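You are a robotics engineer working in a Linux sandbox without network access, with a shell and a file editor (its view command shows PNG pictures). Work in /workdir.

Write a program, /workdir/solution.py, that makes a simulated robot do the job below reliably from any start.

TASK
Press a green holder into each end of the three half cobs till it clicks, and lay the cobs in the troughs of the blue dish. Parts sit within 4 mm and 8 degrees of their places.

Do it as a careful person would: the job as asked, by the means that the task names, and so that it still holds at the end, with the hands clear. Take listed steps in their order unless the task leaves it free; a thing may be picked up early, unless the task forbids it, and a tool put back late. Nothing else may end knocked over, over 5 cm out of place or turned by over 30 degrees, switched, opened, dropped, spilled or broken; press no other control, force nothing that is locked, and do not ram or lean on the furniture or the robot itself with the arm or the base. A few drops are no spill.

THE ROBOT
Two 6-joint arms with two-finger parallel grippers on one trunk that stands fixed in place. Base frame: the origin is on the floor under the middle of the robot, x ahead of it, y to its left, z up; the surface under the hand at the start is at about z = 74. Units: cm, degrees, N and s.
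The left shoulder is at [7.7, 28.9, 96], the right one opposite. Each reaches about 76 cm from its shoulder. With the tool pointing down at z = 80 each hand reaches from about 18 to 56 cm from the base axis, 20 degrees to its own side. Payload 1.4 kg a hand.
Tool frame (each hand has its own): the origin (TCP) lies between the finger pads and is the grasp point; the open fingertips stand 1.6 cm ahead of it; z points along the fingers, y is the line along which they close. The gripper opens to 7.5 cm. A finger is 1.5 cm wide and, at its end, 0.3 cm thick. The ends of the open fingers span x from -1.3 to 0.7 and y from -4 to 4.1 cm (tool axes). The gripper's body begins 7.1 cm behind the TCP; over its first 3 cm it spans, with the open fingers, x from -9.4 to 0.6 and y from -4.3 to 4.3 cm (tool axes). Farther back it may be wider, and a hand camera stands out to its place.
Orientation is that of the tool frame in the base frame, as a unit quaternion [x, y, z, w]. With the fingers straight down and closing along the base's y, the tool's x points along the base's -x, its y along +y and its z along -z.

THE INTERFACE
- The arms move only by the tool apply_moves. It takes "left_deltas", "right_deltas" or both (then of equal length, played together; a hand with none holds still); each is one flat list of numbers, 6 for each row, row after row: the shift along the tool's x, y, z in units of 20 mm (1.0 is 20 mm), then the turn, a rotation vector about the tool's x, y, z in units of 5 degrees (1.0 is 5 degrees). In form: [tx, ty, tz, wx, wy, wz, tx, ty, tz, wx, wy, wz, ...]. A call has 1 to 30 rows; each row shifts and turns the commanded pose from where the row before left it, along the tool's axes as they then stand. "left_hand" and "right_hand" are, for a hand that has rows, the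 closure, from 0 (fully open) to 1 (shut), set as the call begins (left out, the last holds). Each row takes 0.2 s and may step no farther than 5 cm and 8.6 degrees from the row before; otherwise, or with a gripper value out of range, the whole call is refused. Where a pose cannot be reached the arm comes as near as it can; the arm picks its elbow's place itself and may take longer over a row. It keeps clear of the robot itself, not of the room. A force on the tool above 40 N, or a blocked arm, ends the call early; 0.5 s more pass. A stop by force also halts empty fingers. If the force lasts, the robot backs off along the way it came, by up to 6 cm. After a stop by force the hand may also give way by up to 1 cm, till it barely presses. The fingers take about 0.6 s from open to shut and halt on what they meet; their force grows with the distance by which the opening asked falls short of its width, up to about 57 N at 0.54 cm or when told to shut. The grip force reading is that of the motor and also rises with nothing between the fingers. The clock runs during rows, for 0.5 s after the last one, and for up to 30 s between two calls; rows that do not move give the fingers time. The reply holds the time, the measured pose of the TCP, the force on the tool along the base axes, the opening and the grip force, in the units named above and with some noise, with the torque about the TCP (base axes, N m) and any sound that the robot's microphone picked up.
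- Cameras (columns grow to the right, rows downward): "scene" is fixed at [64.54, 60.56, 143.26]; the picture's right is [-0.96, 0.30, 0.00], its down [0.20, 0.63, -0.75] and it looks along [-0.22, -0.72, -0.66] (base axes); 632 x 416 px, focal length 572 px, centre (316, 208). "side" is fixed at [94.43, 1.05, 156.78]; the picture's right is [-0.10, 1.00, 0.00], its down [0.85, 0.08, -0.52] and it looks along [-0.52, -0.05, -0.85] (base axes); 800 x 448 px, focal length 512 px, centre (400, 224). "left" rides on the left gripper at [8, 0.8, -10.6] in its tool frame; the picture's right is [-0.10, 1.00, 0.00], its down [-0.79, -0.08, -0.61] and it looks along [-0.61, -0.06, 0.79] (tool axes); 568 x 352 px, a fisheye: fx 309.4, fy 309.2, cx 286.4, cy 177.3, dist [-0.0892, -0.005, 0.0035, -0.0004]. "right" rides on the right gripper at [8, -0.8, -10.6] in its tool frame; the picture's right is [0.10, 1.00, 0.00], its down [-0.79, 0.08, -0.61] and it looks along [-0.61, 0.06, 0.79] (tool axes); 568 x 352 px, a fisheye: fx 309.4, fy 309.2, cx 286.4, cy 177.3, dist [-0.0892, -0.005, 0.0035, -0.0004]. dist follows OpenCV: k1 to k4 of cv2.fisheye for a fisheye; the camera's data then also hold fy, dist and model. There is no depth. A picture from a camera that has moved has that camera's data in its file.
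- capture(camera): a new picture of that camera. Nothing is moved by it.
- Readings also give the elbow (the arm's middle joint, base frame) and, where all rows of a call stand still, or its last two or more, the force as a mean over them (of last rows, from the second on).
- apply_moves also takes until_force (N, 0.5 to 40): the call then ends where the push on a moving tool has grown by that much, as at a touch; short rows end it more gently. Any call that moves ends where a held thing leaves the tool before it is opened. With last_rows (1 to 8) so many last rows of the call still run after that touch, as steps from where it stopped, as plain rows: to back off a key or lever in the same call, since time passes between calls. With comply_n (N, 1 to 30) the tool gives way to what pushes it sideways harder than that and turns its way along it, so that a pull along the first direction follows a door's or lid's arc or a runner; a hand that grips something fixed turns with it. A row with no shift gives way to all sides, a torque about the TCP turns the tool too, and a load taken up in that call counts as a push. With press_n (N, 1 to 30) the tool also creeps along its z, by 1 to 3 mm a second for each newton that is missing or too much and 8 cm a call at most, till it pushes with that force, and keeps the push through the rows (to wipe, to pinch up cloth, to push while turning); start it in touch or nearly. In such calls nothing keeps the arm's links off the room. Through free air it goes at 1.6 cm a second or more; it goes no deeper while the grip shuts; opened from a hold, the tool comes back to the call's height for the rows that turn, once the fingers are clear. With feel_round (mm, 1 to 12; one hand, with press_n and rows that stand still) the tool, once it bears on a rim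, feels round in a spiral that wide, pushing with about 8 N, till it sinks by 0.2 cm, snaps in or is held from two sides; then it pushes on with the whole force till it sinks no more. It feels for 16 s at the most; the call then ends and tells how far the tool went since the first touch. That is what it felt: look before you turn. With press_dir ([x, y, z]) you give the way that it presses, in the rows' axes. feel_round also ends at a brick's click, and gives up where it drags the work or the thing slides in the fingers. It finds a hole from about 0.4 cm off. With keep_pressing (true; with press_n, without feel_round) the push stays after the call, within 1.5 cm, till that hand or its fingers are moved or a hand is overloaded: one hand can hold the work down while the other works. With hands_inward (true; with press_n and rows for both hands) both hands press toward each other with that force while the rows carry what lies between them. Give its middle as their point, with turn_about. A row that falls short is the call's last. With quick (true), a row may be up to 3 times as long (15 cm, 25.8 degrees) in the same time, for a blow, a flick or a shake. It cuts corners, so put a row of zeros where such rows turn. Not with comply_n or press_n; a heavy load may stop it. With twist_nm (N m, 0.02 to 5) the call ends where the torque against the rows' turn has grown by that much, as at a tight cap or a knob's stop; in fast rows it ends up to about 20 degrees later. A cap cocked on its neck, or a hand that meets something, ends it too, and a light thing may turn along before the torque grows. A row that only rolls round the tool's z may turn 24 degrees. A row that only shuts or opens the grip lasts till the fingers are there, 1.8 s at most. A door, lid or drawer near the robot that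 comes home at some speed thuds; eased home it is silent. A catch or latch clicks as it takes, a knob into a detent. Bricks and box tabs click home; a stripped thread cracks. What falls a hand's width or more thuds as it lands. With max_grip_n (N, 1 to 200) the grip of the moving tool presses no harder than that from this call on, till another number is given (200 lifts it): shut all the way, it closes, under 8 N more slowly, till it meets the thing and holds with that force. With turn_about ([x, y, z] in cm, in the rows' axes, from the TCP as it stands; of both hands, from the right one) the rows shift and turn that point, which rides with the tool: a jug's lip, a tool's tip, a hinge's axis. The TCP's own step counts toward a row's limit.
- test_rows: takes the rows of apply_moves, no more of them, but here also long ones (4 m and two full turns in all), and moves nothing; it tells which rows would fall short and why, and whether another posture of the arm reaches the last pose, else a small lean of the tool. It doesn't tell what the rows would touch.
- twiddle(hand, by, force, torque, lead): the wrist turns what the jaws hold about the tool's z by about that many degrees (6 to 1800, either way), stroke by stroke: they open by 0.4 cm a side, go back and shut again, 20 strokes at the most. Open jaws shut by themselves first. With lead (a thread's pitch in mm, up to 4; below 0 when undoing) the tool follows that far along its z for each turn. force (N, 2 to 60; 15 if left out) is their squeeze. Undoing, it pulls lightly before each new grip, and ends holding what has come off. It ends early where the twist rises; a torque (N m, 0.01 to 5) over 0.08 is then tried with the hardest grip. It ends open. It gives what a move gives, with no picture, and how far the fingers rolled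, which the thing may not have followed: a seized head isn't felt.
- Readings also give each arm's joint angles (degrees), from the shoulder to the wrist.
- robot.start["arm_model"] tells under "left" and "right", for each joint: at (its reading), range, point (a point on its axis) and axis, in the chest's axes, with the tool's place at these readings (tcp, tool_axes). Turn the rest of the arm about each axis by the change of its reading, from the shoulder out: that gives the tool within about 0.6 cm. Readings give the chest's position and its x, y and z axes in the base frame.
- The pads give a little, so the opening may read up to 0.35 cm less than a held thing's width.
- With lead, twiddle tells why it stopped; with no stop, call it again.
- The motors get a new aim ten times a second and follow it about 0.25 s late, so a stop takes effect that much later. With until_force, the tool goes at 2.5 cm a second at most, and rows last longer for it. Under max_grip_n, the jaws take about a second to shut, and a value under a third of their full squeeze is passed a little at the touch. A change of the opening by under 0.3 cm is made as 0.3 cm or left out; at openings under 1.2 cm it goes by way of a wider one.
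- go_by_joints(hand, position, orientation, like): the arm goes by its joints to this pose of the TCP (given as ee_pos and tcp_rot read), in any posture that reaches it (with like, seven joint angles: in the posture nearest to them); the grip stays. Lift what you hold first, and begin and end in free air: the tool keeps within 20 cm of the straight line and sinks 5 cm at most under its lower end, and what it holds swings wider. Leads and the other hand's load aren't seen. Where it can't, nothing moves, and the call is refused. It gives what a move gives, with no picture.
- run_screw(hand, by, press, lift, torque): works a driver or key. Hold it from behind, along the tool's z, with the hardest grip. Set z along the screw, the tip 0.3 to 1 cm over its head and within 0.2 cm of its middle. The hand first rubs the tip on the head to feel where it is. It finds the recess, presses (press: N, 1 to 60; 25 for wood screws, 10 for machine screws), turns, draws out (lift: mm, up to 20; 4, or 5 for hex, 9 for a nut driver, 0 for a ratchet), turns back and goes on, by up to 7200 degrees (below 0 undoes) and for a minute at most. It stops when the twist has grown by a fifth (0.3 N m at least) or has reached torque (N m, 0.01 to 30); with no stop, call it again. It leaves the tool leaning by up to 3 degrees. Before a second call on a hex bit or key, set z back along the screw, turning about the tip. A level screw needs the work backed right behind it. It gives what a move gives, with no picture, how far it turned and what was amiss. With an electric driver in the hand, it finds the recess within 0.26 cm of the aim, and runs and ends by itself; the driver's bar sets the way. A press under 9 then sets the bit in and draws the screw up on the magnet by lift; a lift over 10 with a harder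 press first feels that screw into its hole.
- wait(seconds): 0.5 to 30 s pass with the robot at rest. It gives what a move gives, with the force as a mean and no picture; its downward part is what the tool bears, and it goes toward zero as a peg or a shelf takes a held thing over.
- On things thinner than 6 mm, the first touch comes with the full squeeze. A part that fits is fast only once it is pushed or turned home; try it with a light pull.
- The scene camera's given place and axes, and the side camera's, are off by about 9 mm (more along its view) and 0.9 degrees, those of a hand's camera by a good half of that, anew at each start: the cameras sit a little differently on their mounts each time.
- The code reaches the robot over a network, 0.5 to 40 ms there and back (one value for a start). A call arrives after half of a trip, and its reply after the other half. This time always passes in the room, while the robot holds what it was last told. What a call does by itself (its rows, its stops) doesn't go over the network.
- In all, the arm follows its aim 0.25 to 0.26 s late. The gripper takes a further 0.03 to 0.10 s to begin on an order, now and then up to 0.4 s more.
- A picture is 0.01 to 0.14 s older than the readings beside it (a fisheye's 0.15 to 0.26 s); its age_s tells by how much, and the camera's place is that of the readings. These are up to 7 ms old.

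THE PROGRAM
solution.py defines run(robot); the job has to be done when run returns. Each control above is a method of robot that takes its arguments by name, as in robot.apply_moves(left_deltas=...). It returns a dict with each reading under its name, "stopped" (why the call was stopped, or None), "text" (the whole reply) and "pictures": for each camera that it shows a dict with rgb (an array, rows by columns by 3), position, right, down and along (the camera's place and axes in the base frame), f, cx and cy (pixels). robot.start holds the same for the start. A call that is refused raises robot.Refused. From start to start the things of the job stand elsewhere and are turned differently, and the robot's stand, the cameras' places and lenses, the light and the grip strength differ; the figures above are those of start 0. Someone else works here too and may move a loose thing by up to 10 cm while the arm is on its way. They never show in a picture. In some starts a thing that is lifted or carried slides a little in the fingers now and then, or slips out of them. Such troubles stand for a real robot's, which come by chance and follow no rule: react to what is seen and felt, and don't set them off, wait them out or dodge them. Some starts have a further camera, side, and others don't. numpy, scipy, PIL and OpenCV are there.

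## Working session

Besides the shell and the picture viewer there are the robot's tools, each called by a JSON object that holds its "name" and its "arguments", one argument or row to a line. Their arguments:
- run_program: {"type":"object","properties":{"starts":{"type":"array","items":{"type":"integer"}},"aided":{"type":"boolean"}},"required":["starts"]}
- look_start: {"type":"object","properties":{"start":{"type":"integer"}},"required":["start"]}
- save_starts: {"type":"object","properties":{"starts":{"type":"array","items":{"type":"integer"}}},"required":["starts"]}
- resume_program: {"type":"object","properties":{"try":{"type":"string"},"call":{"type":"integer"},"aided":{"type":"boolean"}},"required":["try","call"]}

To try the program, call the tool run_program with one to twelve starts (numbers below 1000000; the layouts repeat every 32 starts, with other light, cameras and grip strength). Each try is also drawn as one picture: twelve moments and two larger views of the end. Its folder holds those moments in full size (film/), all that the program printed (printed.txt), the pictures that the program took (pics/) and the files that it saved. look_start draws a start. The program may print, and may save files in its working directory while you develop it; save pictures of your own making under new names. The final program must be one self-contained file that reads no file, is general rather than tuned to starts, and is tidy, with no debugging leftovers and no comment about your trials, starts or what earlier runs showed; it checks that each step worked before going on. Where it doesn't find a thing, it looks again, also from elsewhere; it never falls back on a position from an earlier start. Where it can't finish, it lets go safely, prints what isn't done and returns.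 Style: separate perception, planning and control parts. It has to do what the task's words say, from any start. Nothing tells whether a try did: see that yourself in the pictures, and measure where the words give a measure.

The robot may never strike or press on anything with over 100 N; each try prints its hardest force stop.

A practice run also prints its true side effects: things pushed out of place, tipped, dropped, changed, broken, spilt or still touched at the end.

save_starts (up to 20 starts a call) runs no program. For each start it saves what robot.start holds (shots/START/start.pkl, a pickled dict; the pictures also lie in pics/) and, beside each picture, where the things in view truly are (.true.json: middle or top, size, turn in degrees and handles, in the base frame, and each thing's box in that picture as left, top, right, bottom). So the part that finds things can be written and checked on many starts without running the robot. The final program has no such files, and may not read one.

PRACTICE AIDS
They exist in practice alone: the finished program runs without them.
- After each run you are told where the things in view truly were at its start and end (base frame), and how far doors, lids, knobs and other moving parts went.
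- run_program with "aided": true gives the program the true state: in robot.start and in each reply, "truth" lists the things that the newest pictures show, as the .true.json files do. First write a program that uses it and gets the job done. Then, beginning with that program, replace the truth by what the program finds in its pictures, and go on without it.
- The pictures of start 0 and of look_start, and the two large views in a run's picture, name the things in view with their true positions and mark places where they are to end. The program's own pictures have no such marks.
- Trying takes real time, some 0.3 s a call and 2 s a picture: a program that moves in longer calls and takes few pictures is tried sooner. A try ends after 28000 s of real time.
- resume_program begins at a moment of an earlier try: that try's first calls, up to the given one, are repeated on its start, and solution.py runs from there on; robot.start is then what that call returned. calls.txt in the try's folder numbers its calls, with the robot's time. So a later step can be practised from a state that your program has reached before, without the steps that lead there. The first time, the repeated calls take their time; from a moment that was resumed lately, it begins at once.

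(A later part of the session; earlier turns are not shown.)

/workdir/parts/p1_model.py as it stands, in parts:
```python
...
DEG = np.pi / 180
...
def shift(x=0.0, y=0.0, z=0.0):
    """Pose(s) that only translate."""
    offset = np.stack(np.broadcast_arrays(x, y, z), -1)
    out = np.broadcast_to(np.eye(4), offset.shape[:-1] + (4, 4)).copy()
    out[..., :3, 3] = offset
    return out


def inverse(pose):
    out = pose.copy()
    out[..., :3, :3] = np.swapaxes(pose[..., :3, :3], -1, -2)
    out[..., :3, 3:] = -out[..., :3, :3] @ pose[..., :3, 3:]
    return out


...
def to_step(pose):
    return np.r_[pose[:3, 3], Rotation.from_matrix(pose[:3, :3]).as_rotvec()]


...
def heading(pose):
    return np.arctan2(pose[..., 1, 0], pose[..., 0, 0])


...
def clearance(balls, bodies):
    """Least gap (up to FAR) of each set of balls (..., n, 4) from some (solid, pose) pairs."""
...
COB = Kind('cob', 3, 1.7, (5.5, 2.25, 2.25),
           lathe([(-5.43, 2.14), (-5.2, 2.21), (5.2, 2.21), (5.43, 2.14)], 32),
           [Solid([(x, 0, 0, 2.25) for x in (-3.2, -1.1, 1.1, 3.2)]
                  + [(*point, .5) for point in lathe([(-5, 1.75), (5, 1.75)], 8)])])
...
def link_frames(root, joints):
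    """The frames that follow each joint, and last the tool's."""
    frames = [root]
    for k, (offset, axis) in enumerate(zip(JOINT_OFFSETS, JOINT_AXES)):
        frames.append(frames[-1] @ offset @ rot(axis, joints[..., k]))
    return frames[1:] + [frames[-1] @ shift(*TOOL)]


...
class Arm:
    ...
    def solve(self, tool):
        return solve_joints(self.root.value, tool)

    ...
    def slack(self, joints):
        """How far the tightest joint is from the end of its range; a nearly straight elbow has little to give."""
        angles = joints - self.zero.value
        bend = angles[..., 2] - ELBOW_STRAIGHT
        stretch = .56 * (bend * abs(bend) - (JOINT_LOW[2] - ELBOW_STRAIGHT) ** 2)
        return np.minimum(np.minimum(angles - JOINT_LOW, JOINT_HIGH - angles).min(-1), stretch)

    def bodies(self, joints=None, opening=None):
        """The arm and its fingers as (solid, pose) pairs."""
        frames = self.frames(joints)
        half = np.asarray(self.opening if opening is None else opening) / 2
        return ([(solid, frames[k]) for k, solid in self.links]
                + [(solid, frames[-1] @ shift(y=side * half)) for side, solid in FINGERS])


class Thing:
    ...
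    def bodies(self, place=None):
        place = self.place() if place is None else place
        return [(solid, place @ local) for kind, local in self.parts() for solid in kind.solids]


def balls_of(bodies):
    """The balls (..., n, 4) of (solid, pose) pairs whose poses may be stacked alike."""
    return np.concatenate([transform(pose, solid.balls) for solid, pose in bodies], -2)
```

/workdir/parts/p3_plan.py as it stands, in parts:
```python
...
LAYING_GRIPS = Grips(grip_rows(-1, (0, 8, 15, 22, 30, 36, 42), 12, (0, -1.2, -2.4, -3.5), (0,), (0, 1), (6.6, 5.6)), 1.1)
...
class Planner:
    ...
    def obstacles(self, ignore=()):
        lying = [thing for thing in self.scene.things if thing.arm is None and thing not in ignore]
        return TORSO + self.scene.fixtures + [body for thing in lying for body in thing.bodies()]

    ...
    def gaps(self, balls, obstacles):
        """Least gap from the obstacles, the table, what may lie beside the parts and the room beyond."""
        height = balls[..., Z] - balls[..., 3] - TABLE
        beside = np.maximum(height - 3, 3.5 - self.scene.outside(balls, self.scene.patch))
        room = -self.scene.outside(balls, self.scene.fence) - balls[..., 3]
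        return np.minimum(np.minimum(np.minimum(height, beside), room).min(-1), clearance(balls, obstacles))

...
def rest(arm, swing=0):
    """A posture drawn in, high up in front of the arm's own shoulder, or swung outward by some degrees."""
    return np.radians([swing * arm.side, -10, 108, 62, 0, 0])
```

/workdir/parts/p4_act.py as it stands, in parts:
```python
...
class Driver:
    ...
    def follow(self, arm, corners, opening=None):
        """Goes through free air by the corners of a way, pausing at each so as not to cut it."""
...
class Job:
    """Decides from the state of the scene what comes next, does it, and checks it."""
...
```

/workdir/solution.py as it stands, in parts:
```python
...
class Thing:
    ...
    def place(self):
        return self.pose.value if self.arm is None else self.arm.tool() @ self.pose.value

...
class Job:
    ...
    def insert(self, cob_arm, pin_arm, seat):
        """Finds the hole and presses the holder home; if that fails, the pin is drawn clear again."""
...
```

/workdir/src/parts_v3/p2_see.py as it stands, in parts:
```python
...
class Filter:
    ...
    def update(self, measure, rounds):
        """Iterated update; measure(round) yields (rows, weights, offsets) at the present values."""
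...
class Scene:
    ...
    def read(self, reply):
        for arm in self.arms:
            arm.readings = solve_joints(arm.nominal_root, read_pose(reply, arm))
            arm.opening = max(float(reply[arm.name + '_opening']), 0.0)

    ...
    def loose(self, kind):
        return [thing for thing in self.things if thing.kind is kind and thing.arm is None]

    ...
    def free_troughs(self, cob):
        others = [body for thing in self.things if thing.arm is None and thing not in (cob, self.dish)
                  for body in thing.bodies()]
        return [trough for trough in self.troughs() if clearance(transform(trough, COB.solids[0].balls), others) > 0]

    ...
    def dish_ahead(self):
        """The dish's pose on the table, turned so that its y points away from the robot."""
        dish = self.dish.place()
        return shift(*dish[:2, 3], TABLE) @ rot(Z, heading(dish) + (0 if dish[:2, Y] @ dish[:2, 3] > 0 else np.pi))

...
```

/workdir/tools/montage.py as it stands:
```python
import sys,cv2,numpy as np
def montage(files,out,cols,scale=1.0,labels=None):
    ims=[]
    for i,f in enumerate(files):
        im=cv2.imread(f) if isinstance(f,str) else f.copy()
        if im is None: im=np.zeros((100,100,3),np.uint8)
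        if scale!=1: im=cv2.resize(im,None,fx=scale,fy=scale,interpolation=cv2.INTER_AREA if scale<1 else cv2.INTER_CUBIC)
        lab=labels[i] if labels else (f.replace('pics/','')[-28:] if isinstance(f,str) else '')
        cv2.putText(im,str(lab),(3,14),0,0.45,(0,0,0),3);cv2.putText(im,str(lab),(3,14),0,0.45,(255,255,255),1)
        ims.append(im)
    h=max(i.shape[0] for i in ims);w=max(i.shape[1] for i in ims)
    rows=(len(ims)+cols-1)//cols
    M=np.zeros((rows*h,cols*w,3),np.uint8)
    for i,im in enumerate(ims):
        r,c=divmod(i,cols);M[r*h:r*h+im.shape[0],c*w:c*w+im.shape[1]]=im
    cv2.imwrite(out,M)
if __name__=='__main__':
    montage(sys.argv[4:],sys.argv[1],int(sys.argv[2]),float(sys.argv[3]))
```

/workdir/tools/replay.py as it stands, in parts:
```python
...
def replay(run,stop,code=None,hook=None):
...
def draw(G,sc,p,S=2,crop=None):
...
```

```bash
cd /workdir && sed -i '1i import sys;sys.path.insert(0,"/workdir/tools")' /tmp/c.py && timeout 200 python3 /tmp/c.py 2>&1 | cut -c1-200; tail -22 src/exp2.py
```

```text
1 arms 4.00 (np.int64(0), np.int64(0)) torso [[4.0, 4.0, 4.0, 4.0], [4.0, 3.5, 4.0, 3.9]] [12. 31. 92. 45.  1.  1.] [ 61.  68.  36.  47.  -4. -14.]
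2 arms 4.00 (np.int64(0), np.int64(0)) torso [[4.0, 4.0, 4.0, 4.0], [4.0, 3.5, 4.0, 3.9]] [11. 26. 94. 48.  1.  1.] [ 61.  68.  36.  47.  -4. -14.]
3 arms 4.00 (np.int64(0), np.int64(0)) torso [[4.0, 4.0, 4.0, 4.0], [4.0, 3.5, 4.0, 3.9]] [ 9. 21. 96. 50.  1.  1.] [ 61.  68.  36.  47.  -4. -14.]
4 arms 4.00 (np.int64(0), np.int64(0)) torso [[4.0, 4.0, 4.0, 4.0], [4.0, 3.5, 4.0, 3.9]] [ 8. 16. 98. 53.  1.  1.] [ 61.  68.  36.  47.  -4. -14.]
5 arms 2.07 (np.int64(4), np.int64(2)) torso [[4.0, 4.0, 4.0, 4.0], [4.0, 3.5, 4.0, 3.9]] [ 6. 10. 99. 56.  1.  1.] [ 61.  68.  36.  47.  -4. -14.]
6 arms 0.90 (np.int64(8), np.int64(2)) torso [[4.0, 4.0, 4.0, 4.0], [4.0, 3.5, 4.0, 3.9]] [  5.   5. 101.  58.   1.   1.] [ 61.  68.  36.  47.  -4. -14.]
7 arms 0.84 (np.int64(8), np.int64(2)) torso [[4.0, 4.0, 4.0, 4.0], [4.0, 3.5, 4.0, 3.9]] [  3.   0. 103.  61.   1.   1.] [ 61.  68.  36.  47.  -4. -14.]
8 arms 0.65 (np.int64(7), np.int64(2)) torso [[4.0, 4.0, 4.0, 4.0], [4.0, 3.5, 4.0, 3.9]] [  2.  -5. 105.  63.   1.   1.] [ 61.  68.  36.  47.  -4. -14.]
9 arms 0.63 (np.int64(7), np.int64(2)) torso [[4.0, 4.0, 4.0, 4.0], [4.0, 3.5, 4.0, 3.9]] [  0. -10. 107.  66.   1.   1.] [ 61.  68.  36.  47.  -4. -14.]
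10 arms 0.63 (np.int64(7), np.int64(2)) torso [[4.0, 4.0, 4.0, 4.0], [4.0, 3.5, 4.0, 3.9]] [  0. -10. 107.  66.   1.   1.] [ 61.  68.  36.  47.  -4. -14.]
11 arms 0.63 (np.int64(7), np.int64(2)) torso [[4.0, 4.0, 4.0, 4.0], [4.0, 3.5, 4.0, 3.9]] [  0. -10. 107.  66.   1.   1.] [ 61.  68.  36.  47.  -4. -14.]
['left hand out of reach, approached as far as the arm can: row 9 (row 9: the arm would meet the other arm; short by 1.9 cm and 1.0 degrees)'] [5.02, 30.01, 122.2] [18.68, -6.89, 106.1]
1 arms 4.00 (np.int64(0), np.int64(0)) torso [[4.0, 4.0, 4.0, 4.0], [4.0, 4.0, 4.0, 3.0]] [  0.  -4. 104.  66.   7.   1.] [51. 58. 46. 68. 39. -8.]
2 arms 4.00 (np.int64(0), np.int64(0)) torso [[4.0, 4.0, 4.0, 4.0], [4.0, 4.0, 4.0, 3.0]] [ -0.   3. 101.  64.  10.  -4.] [51. 58. 46. 68. 39. -8.]
3 arms 4.00 (np.int64(0), np.int64(0)) torso [[4.0, 4.0, 4.0, 4.0], [4.0, 4.0, 4.0, 3.0]] [ -0.   3. 101.  64.  10.  -4.] [51. 58. 46. 68. 39. -8.]
4 arms 4.00 (np.int64(0), np.int64(0)) torso [[4.0, 4.0, 4.0, 4.0], [4.0, 4.0, 4.0, 3.0]] [-1.  8. 98. 62. 13. -7.] [51. 58. 46. 68. 39. -8.]
5 arms 3.67 (np.int64(8), np.int64(2)) torso [[4.0, 4.0, 4.0, 4.0], [4.0, 4.0, 4.0, 3.0]] [ -2.  12.  95.  59.  17. -10.] [51. 58. 46. 68. 39. -8.]
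6 arms 2.17 (np.int64(8), np.int64(2)) torso [[4.0, 4.0, 4.0, 4.0], [4.0, 4.0, 4.0, 3.0]] [ -3.  17.  92.  56.  21. -13.] [51. 58. 46. 68. 39. -8.]
7 arms 2.17 (np.int64(8), np.int64(2)) torso [[4.0, 4.0, 4.0, 4.0], [4.0, 4.0, 4.0, 3.0]] [ -3.  17.  92.  56.  21. -13.] [51. 58. 46. 68. 39. -8.]
8 arms 1.91 (np.int64(4), np.int64(2)) torso [[4.0, 4.0, 4.0, 4.0], [4.0, 4.0, 4.0, 3.0]] [ -2.  21.  92.  52.  26. -13.] [51. 58. 46. 68. 39. -8.]
9 arms 2.16 (np.int64(4), np.int64(2)) torso [[4.0, 4.0, 4.0, 4.0], [4.0, 4.0, 4.0, 3.0]] [ -2.  26.  91.  48.  31. -12.] [51. 58. 46. 68. 39. -8.]
10 arms 2.16 (np.int64(4), np.int64(2)) torso [[4.0, 4.0, 4.0, 4.0], [4.0, 4.0, 4.0, 3.0]] [ -2.  26.  91.  48.  31. -12.] [51. 58. 46. 68. 39. -8.]
11 arms 2.58 (np.int64(4), np.int64(2)) torso [[4.0, 4.0, 4.0, 4.0], [4.0, 4.0, 4.0, 3.0]] [ -2.  30.  87.  46.  35. -13.] [51. 58. 46. 68. 39. -8.]
12 arms 3.49 (np.int64(4), np.int64(2)) torso [[4.0, 4.0, 4.0, 4.0], [4.0, 4.0, 4.0, 3.0]] [ -2.  34.  83.  44.  40. -13.] [51. 58. 46. 68. 39. -8.]
13 arms 4.00 (np.int64(0), np.int64(0)) torso [[4.0, 4.0, 4.0, 4.0], [4.0, 4.0, 4.0, 3.0]] [ -2.  39.  79.  42.  45. -14.] [51. 58. 46. 68. 39. -8.]
14 arms 4.00 (np.int64(0), np.int64(0)) torso [[4.0, 4.0, 4.0, 4.0], [4.0, 4.0, 4.0, 3.0]] [ -2.  39.  79.  42.  45. -14.] [51. 58. 46. 68. 39. -8.]
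15 arms 4.00 (np.int64(0), np.int64(0)) torso [[4.0, 4.0, 4.0, 4.0], [4.0, 4.0, 4.0, 3.0]] [ -4.  41.  79.  42.  46. -12.] [51. 58. 46. 68. 39. -8.]
16 arms 4.00 (np.int64(0), np.int64(0)) torso [[4.0, 4.0, 4.0, 4.0], [4.0, 4.0, 4.0, 3.0]] [ -5.  43.  80.  42.  47. -10.] [51. 58. 46. 68. 39. -8.]
17 arms 3.26 (np.int64(1), np.int64(2)) torso [[4.0, 4.0, 4.0, 4.0], [4.0, 4.0, 4.0, 3.0]] [-7. 45. 80. 41. 48. -8.] [51. 58. 46. 68. 39. -8.]
18 arms 3.26 (np.int64(1), np.int64(2)) torso [[4.0, 4.0, 4.0, 4.0], [4.0, 4.0, 4.0, 3.0]] [-7. 45. 80. 41. 48. -8.] [51. 58. 46. 68. 39. -8.]
19 arms 3.26 (np.int64(1), np.int64(2)) torso [[4.0, 4.0, 4.0, 4.0], [4.0, 4.0, 4.0, 3.0]] [-7. 45. 80. 41. 48. -8.] [51. 58. 46. 68. 39. -8.]
['stopped in row 7 (left hand): the arm was blocked (arm near the other arm); the commanded pose is now the measured one'] [13.21, 29.8, 121.89] [21.7, -10.9, 109.51]
1 arms 1.93 (np.int64(7), np.int64(6)) torso [[4.0, 4.0, 4.0, 4.0], [-1.3, 0.7, 4.0, 4.0]] [ 14.  30. 105.  48.  18.  63.] [ 70.  74.  65. -42. -36. -82.]
2 arms 2.21 (np.int64(7), np.int64(6)) torso [[4.0, 4.0, 4.0, 4.0], [-1.8, 0.5, 4.0, 4.0]] [ 14.  30. 105.  47.  19.  63.] [ 71.  74.  65. -42. -37. -82.]
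3 arms 2.37 (np.int64(7), np.int64(6)) torso [[4.0, 4.0, 4.0, 4.0], [-2.3, 0.4, 3.7, 4.0]] [ 14.  30. 105.  47.  19.  63.] [ 71.  74.  65. -42. -38. -82.]
4 arms 2.37 (np.int64(7), np.int64(6)) torso [[4.0, 4.0, 4.0, 4.0], [-2.3, 0.4, 3.7, 4.0]] [ 14.  30. 105.  47.  19.  63.] [ 71.  74.  65. -42. -38. -82.]
5 arms 2.37 (np.int64(7), np.int64(6)) torso [[4.0, 4.0, 4.0, 4.0], [-2.3, 0.4, 3.7, 4.0]] [ 14.  30. 105.  47.  19.  63.] [ 71.  74.  65. -42. -38. -82.]
["right hand out of reach, approached as far as the arm can: row 1 (row 1: the arm would meet the robot's body; short by 0.4 cm and 1.0 degrees)"] [20.7, 34.49, 118.7] [18.59, -5.5, 102.82]
    sc.put(holder, shift(*-off) @ T); dr.grip(arm, 3.5)
    job.check_lying(arm, holder)


def run(robot):
    _watchdog(1500)
    rec = _Rec(robot); job = Job(rec); _instrument(job, rec); sc = job.scene
    import contextlib
    with open('log.txt', 'w', buffering=1) as f, contextlib.redirect_stdout(f):
        try:
            job.survey()
            D = lambda t: min(np.linalg.norm(t.place()[:2, 3] - a.root.value[:2, 3]) for a in sc.arms)
            k = int(sc.dish.place()[0, 3] * 7)
            for rnd in range(2):
                for h in sorted([h for h in sc.loose(HOLDER) if D(h) > 55 + 3 * rnd], key=D)[-3:]:
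                    k += 1
                    try: experiment(job, rec, h, 'EAECEDB'[k % 7])
                    except Trouble as t:
                        print('Trouble', t); job.recover()
                        if sc.missing: job.hunt()
        except Exception: print('CRASH', _tb.format_exc())
    _pk.dump(rec.log, open('rec.pkl', 'wb'))
```

```bash
cd /workdir && cp solution.py /tmp/sol_020.py && cat parts/p1_model.py parts/p2_see.py parts/p3_plan.py parts/p4_act.py > solution.py && cat >> solution.py <<'E'


def run(robot):
    np.set_printoptions(precision=2, suppress=True)
    job = Job(robot); dr, sc = job.driver, job.scene
    L, R = sc.arms
    def err(tag):
        print(tag, *[to_step(inverse(link_frames(a.nominal_root, dr.aims[a])[-1]) @ link_frames(a.nominal_root, a.readings)[-1]) / np.r_[1, 1, 1, DEG, DEG, DEG] for a in sc.arms])
    def anchor(a, d):
        dr.aims[a] = dr.aims[a] + np.radians(d)
        T = link_frames(a.nominal_root, dr.aims[a])[-1]
        try:
            r = robot.go_by_joints(hand=a.name, position=T[:3, 3].tolist(), orientation=Rotation.from_matrix(T[:3, :3]).as_quat().tolist())
            sc.read(r); print('time', r['time'], r['stopped'], r[a.name + '_joint angles'], r[a.name + '_opening'], [l for l in r['text'].split('\n') if not l.startswith(('left', 'right', 'time', 'chest'))])
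        except robot.Refused as e: print('refused', e)
    for a in sc.arms: dr.follow(a, [rest(a)], 4)
    err('rest')
    anchor(L, [1, 1, -1, 2, 2, 2]); err('anchored')
    for q in ([-30, 20, 90, 55, 10, 20], [-35, 35, 85, 45, 20, 40], [0, -10, 108, 62, 0, 0], [-30, 20, 90, 55, 10, 20]):
        dr.follow(L, [np.radians(q)]); err('moved')
        anchor(L, [0, 0, 0, 0, 0, 0]); err('anchored')
    anchor(R, [0, 0, 0, 0, 0, 0]); err('anchored R')
    dr.follow(L, [rest(L)]); err('end')
E
```

```text
(no output)
```

{"name": "run_program", "arguments": {
  "starts": [0],
  "aided": true
}}

```text
start 0: the program ran to its end; ended at 21 s after 13 calls; force stops 0; side effects: none; picture: runs/021_start0/film.png
truly, at the start (base frame, cm): corn dish middle [52.3, -9.2, 75.0], turned -138.0 degrees; half corn cob middle [54.2, 15.4, 76.2], turned -163.0 degrees; half corn cob middle [39.1, -0.3, 76.2], turned -131.0 degrees; half corn cob middle [29.1, -11.1, 76.2], turned -72.0 degrees; corn holder middle [46.5, 7.9, 74.9], turned -121.0 degrees; corn holder middle [63.3, 2.4, 74.9], turned -92.0 degrees; corn holder middle [74.4, -1.6, 74.9], turned -121.0 degrees; corn holder middle [44.9, -20.5, 74.9], turned -25.0 degrees; corn holder middle [36.4, -27.7, 74.9], turned 5.0 degrees; corn holder middle [40.0, -32.0, 74.9], turned 56.0 degrees; crooked bamboo piece middle [19.6, -27.5, 75.0], turned -45.0 degrees; zigzag bamboo piece middle [27.8, -37.0, 75.0], turned -133.0 degrees; tee bamboo piece middle [17.0, -39.3, 75.0], turned -47.0 degrees; leaflet middle [66.6, -29.2, 87.3], turned -137.0 degrees; thick bamboo piece middle [25.1, -47.4, 75.0], turned 41.0 degrees
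truly, at the end (base frame, cm): corn dish middle [52.3, -9.2, 75.0], turned -138.0 degrees; half corn cob middle [54.2, 15.4, 76.2], turned -163.0 degrees; half corn cob middle [39.1, -0.3, 76.2], turned -131.0 degrees; half corn cob middle [29.1, -11.1, 76.2], turned -72.0 degrees; corn holder middle [46.5, 7.9, 74.9], turned -121.0 degrees; corn holder middle [63.3, 2.4, 74.9], turned -92.0 degrees; corn holder middle [74.4, -1.6, 74.9], turned -121.0 degrees; corn holder middle [44.9, -20.5, 74.9], turned -25.0 degrees; corn holder middle [36.4, -27.7, 74.9], turned 5.0 degrees; corn holder middle [40.0, -32.0, 74.9], turned 56.0 degrees; zigzag bamboo piece middle [27.8, -37.0, 75.0], turned -133.0 degrees; crooked bamboo piece middle [19.6, -27.5, 75.0], turned -45.0 degrees; tee bamboo piece middle [17.0, -39.3, 75.0], turned -47.0 degrees; thick bamboo piece middle [25.1, -47.4, 75.0], turned 41.0 degrees; leaflet middle [66.6, -29.2, 87.3], turned -137.0 degrees; iron frame middle [11.0, -54.8, 74.9], turned -135.0 degrees
rest [-0.01 -0.06 -0.01 -0.17  0.19 -0.32] [-0.07 -0.09  0.11  0.21  0.19 -0.15]
time 4.8 None [-0.9, -9.5, 0.0, 107.7, 63.4, 88.3, -1.6] 4.0 []
anchored [ 0.07 -0.    0.05 -0.3  -0.26 -0.34] [-0.07 -0.08  0.11  0.21  0.19 -0.15]
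moved [ 0.06  0.24 -0.16 -0.1  -0.11 -0.18] [-0.06 -0.08  0.12  0.23  0.3  -0.04]
time 8.3 None [29.8, 19.5, 0.0, 90.1, 55.0, 79.9, -20.2] 4.0 []
anchored [ 0.02  0.07 -0.15 -0.07 -0.09  0.02] [-0.06 -0.08  0.12  0.23  0.3  -0.04]
moved [ 0.17  0.02 -0.12 -0.1   0.39 -0.46] [-0.06 -0.08  0.12  0.23  0.3  -0.04]
time 10.7 None [34.9, 34.4, 0.0, 85.1, 45.2, 70.3, -39.7] 4.0 []
anchored [ 0.1   0.04 -0.18 -0.17  0.3  -0.45] [-0.06 -0.08  0.12  0.23  0.3  -0.04]
moved [-0.1  -0.26  0.07  0.29 -0.05  0.3 ] [-0.06 -0.1   0.12  0.23  0.3  -0.04]
time 14.8 None [0.1, -10.2, 0.0, 108.3, 61.6, 89.8, 0.1] 4.0 []
anchored [-0.03 -0.13  0.05  0.34 -0.05 -0.06] [-0.06 -0.08  0.12  0.23  0.3  -0.04]
moved [ 0.14 -0.06 -0.1  -0.28  0.09 -0.32] [-0.05 -0.09  0.11  0.23  0.3  -0.04]
time 18.1 None [30.0, 19.4, 0.0, 90.3, 54.9, 80.3, -19.7] 4.0 []
anchored [ 0.08  0.03 -0.12 -0.36  0.15 -0.2 ] [-0.05 -0.08  0.11  0.23  0.3  -0.04]
time 18.8 None [0.0, -10.0, 0.0, 108.0, 61.8, 90.1, -0.1] 4.0 []
anchored R [ 0.07  0.01 -0.11 -0.36  0.15 -0.2 ] [-0.07 -0.07  0.01  0.21 -0.05 -0.15]
end [-0.16 -0.14  0.08  0.38 -0.28  0.17] [-0.06 -0.02  0.02  0.21 -0.05 -0.15]
```

```bash
cd /workdir && cp /tmp/sol_020.py solution.py && sed -n 100,150p runs/020_start5/log.txt | grep -v "^   held\|attach\|push" | cut -c1-170; cat > /tmp/a.py <<'E'
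import sys;sys.path.insert(0,'/workdir/tools')
from replay import *
ims=[]
def hook(job,r,G):
    sc=job.scene;ob=sc.observe
    def o(x):
        ob(x)
        if r.n>380: print(r.n,x.n,x.camera,round(sc.dish.match,2),sc.dish.misses,sc.dish.place()[:2,3],sc.dish in sc.things)
        if r.n>380 and sc.dish.match<.3 and x.n==r.n and len(ims)<4:
            im=draw(G,sc,x,1);ims.append(cv2.resize(im,(568,352)))
    sc.observe=o
job,r,G=replay('020_start5',427,hook=hook)
while len(ims)%2: ims.append(ims[0]*0)
cv2.imwrite('/workdir/out/v.png',np.vstack([np.hstack(ims[i:i+2]) for i in range(0,len(ims),2)]))
E
timeout 400 python3 /tmp/a.py | grep -v Trouble | tail -50
```

```text
378 t621 carry L
   lying 385 holder m1.00 v1.59  true-est [-0.58  0.41 -0.  ] 
386 t633 take R h15[ 46. -21.] slant0/open3.6/sc3.0
   lying 387 holder m0.98 v1.56  true-est [-0.14  0.37  0.  ] 
394 t646 carry R
   lying 401 holder m0.98 v1.57  true-est [-0.25  0.39  0.  ] 
402 t658 take R c11[45. 14.] slant30/open6.6/sc2.2
   lying 404 cob m1.00   true-est [-0.33  0.22 -0.06] 
412 t675 hunt
   ! 418 stopped in row 7 (left hand): the arm was blocked (arm near the other arm); the commanded pose is now the measured one
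   things c11[45. -0.] c12[61. -7.] c13[57. -2.] h15[ 42. -13.]v1.6 h19[58. 14.]v1.9 missing ['dish']
Trouble: stopped in row 7 (left hand): the arm was blocked (arm near the other arm); the commanded pose is now the measured one
419 t682 recover
423 t682 hunt
   things c11[45. -0.] c12[61. -7.] c13[57. -2.] h15[ 42. -13.]v1.6 h19[58. 14.]v2.0 d10[57.  3.] missing []
427 t682 take L h15[ 42. -13.] slant27/open4.0/sc3.1
   lying 429 holder m1.00 v1.61  true-est [-0.09  0.41 -0.01] 
437 t702 press R L
   ! 461 heard: snap
466 t748 hunt
   things c11[ 44. -14.] c12[61. -7.] c13[57. -2.] h19[58. 14.]v3.6 d10[52. -2.] missing []
478 t767 take L h19[58. 14.] slant27/open4.0/sc3.1
   lying 479 holder m1.00 v3.64  true-est [-0.37  0.04  0.01] 
487 t782 press R L
   ! 509 heard: snap
514 t826 hunt
   things c11[ 48. -11.] c12[61. -7.] c13[57. -2.] d10[57. -2.] missing []
524 t838 lay R
   lying 529 dish m0.94   true-est [-0.17  0.31 -0.03] 
   settle 534 8 [0.11 0.03 0.33] [-0.   1.   0.1 -0.4 -0.9  0.6]
   lying 545 cob m1.00   true-est [-0.11  0.34 -0.06] misfit 0.12 0.9
546 t865 review
385 385 left 0.49 0 [57.   -1.98] True
387 387 right 0.75 0 [56.99 -2.  ] True
401 401 right 0.78 0 [56.98 -2.01] True
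404 404 right 0.5 0 [56.98 -2.01] True
411 411 right 0.12 1 [56.98 -2.01] True
411 411 right 0.12 2 [56.98 -2.01] True
415 412 left 0.0 1 [52.   2.5] True
415 413 right 0.0 2 [52.   2.5] True
415 414 scene 0.0 3 [52.   2.5] True
415 415 side 0.0 4 [52.   2.5] True
417 417 right 0.0 0 [52.   2.5] False
417 412 left 0.22 1 [53.5  2. ] True
417 413 right 0.0 2 [53.5  2. ] True
417 414 scene 0.0 3 [53.5  2. ] True
417 415 side 0.27 4 [53.5  2. ] True
417 417 right 0.09 5 [53.5  2. ] True
419 419 left 0.09 0 [53.5  2. ] False
420 420 right 0.09 0 [53.5  2. ] False
421 421 scene 0.09 0 [53.5  2. ] False
422 422 side 0.09 0 [53.5  2. ] False
426 423 left 0.47 0 [56.79  3.24] True
426 424 right 0.41 0 [56.75  3.11] True
426 425 scene 0.35 0 [56.75  3.11] True
426 426 side 0.88 0 [56.74  3.1 ] True
426 423 left 0.52 0 [56.88  3.17] True
426 424 right 0.25 1 [56.88  3.17] True
426 425 scene 0.35 1 [56.87  3.17] True
426 426 side 0.88 0 [56.81  3.14] True
```

View /workdir/out/v.png

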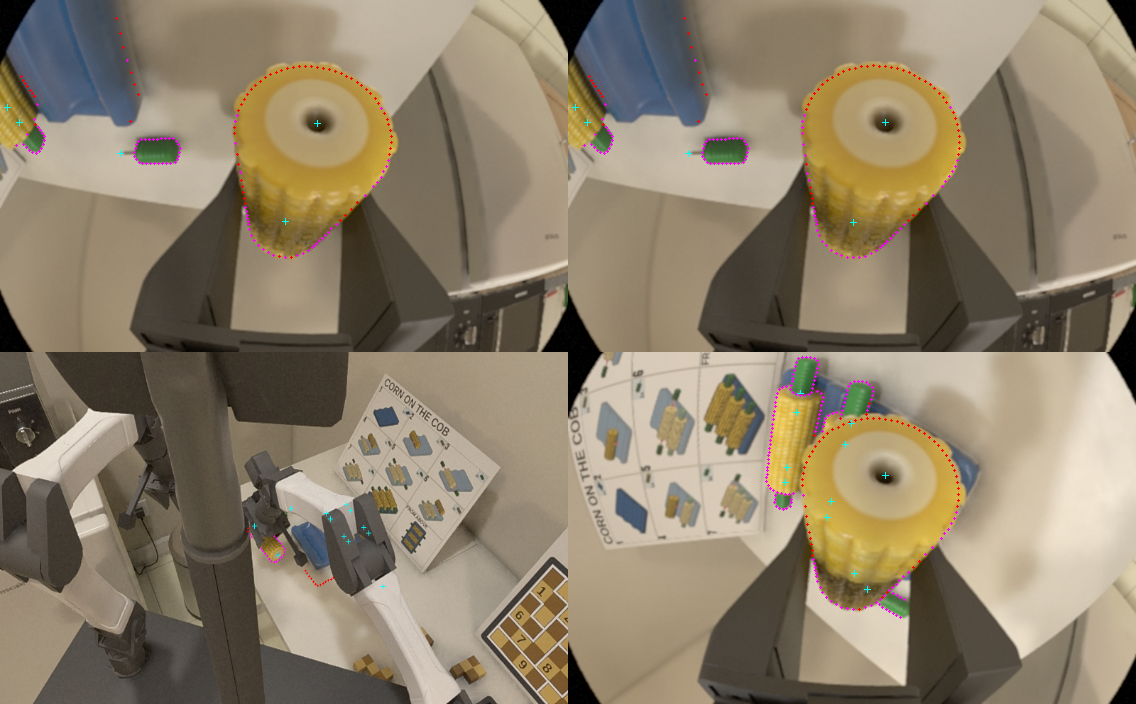

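```bash
cd /workdir && grep -v "^   held\|attach\|push\|lying" runs/020_start14/log.txt | cut -c1-200 | head -24; cat > /tmp/a.py <<'E'
import sys;sys.path.insert(0,'/workdir/tools')
from replay import *
job,r,G=replay('020_start14',400)
globals().update({k:v for k,v in G.items() if k[0]!='_'})
sc,pl=job.scene,job.planner;D=sc.dish_ahead()
print([ (inverse(D)@p)[:3,3].round(1) for s,p in sc.fixtures],np.degrees(heading(inverse(D)@sc.fixtures[1][1])),[a.zero.value/DEG for a in sc.arms])
cob=[t for t in sc.things if t.arm][0];print(cob.arm.name,[t[:3,3] for t in sc.free_troughs(cob)])
for t in sc.free_troughs(cob):
  for a in sc.arms:
    tools=shift(z=.35)@t@LAYING_GRIPS.tools;q=a.solve(shift(z=np.array([0,2.5,5]))[:,None]@tools);sl=a.slack(q).min(0)/DEG
    print(a.name,'slack',sl.max(),(sl>3).sum())
    k=np.flatnonzero(sl>3)
    if len(k):
        B=balls_of(a.bodies(q[:,k],np.full(len(k),5.6)))
        for name,g in (('all',pl.gaps(B,pl.obstacles([cob]))),('fix',clearance(B,sc.fixtures)),('dish',clearance(B,sc.dish.bodies())),('none',pl.gaps(B,[])),('cobs',clearance(B,[b for c in sc.loose(COB) for b in c.bodies()]))): print('  ',name,g.min(0).max().round(2))
print(sc.patch,sc.footprints)
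E
timeout 400 python3 /tmp/a.py | grep -v Trouble | tail -50
```

```text
1 t0 survey
   things d10[50. 36.] c11[32. 33.] c12[33. 15.] c13[34. 54.] h14[46. 23.]v2.5 h15[56.  9.]v1.3 h16[54. 18.]v0.5 h17[51. 56.]v0.5 h18[50. 48.]v3.2 h19[43. 56.]v1.4 missing []
31 t50 take L h15[56.  9.] slant25/open3.6/sc1.4
40 t71 carry L
49 t89 take L h14[46. 23.] slant0/open3.6/sc3.1
57 t103 carry L
69 t120 take L c11[32. 33.] slant15/open6.6/sc3.2
78 t137 take R h15[44. 11.] slant27/open4.0/sc3.2
86 t151 press L R
   ! 107 heard: snap
112 t192 take R h14[42. 19.] slant40/open4.0/sc2.0
121 t206 press L R
   ! 143 heard: snap
148 t253 lay L
165 t270 take L h16[54. 18.] slant25/open3.6/sc2.2
174 t284 carry L
185 t304 take L h18[50. 48.] slant-12/open2.7/sc2.1
196 t323 carry L
205 t338 take L c12[33. 15.] slant15/open6.6/sc3.2
214 t350 take R h18[34. 25.] slant40/open4.0/sc2.5
223 t368 press L R
   ! 245 heard: snap
250 t412 take R h16[44. 11.] slant27/open4.0/sc3.2
259 t427 press L R
[array([-0. , 12.5,  0. ]), array([-0. , 12.5,  0. ]), array([-0. , 12.5,  0. ])] -4.06965541982255 [array([-0.04, -0.15,  0.88, -3.78, -0.79, -0.89]), array([-0.82,  0.77,  0.63, -2.59, -4.8 ,  1.84])]
right [array([56.34, 36.85, 76.94])]
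left slack 1.1088594863597576 0
right slack -84.10475857539384 0
[[ -1.     0.07  26.68]
 [  0.98  -0.19 -54.33]
 [ -0.96   0.28  14.97]
 [  1.     0.07 -63.02]
 [  0.02   1.   -60.51]
 [  0.38   0.92 -75.47]
 [ -0.92  -0.38  31.85]
 [  0.38  -0.92 -16.9 ]
 [ -0.24  -0.97  18.3 ]
 [  0.92  -0.38 -49.96]
 [  0.97  -0.22 -53.6 ]
 [ -0.38   0.92 -42.45]
 [ -0.92   0.38   7.71]
 [  0.92   0.38 -72.69]
 [  0.93   0.37 -72.11]
 [ -0.38  -0.92  22.97]
 [ -0.58  -0.81  29.02]] [[30.1  49.68]
 [27.83 16.06]
 [27.97 15.71]
 [36.12  9.91]
 [36.47  9.76]
 [55.99  4.89]
 [56.13  4.95]
 [56.19  5.09]
 [56.78  7.66]
 [61.05 29.97]
 [60.03 44.33]
 [54.19 59.12]
 [54.13 59.26]
 [53.99 59.32]
 [33.4  59.78]
 [33.05 59.63]
 [32.9  59.28]]
```

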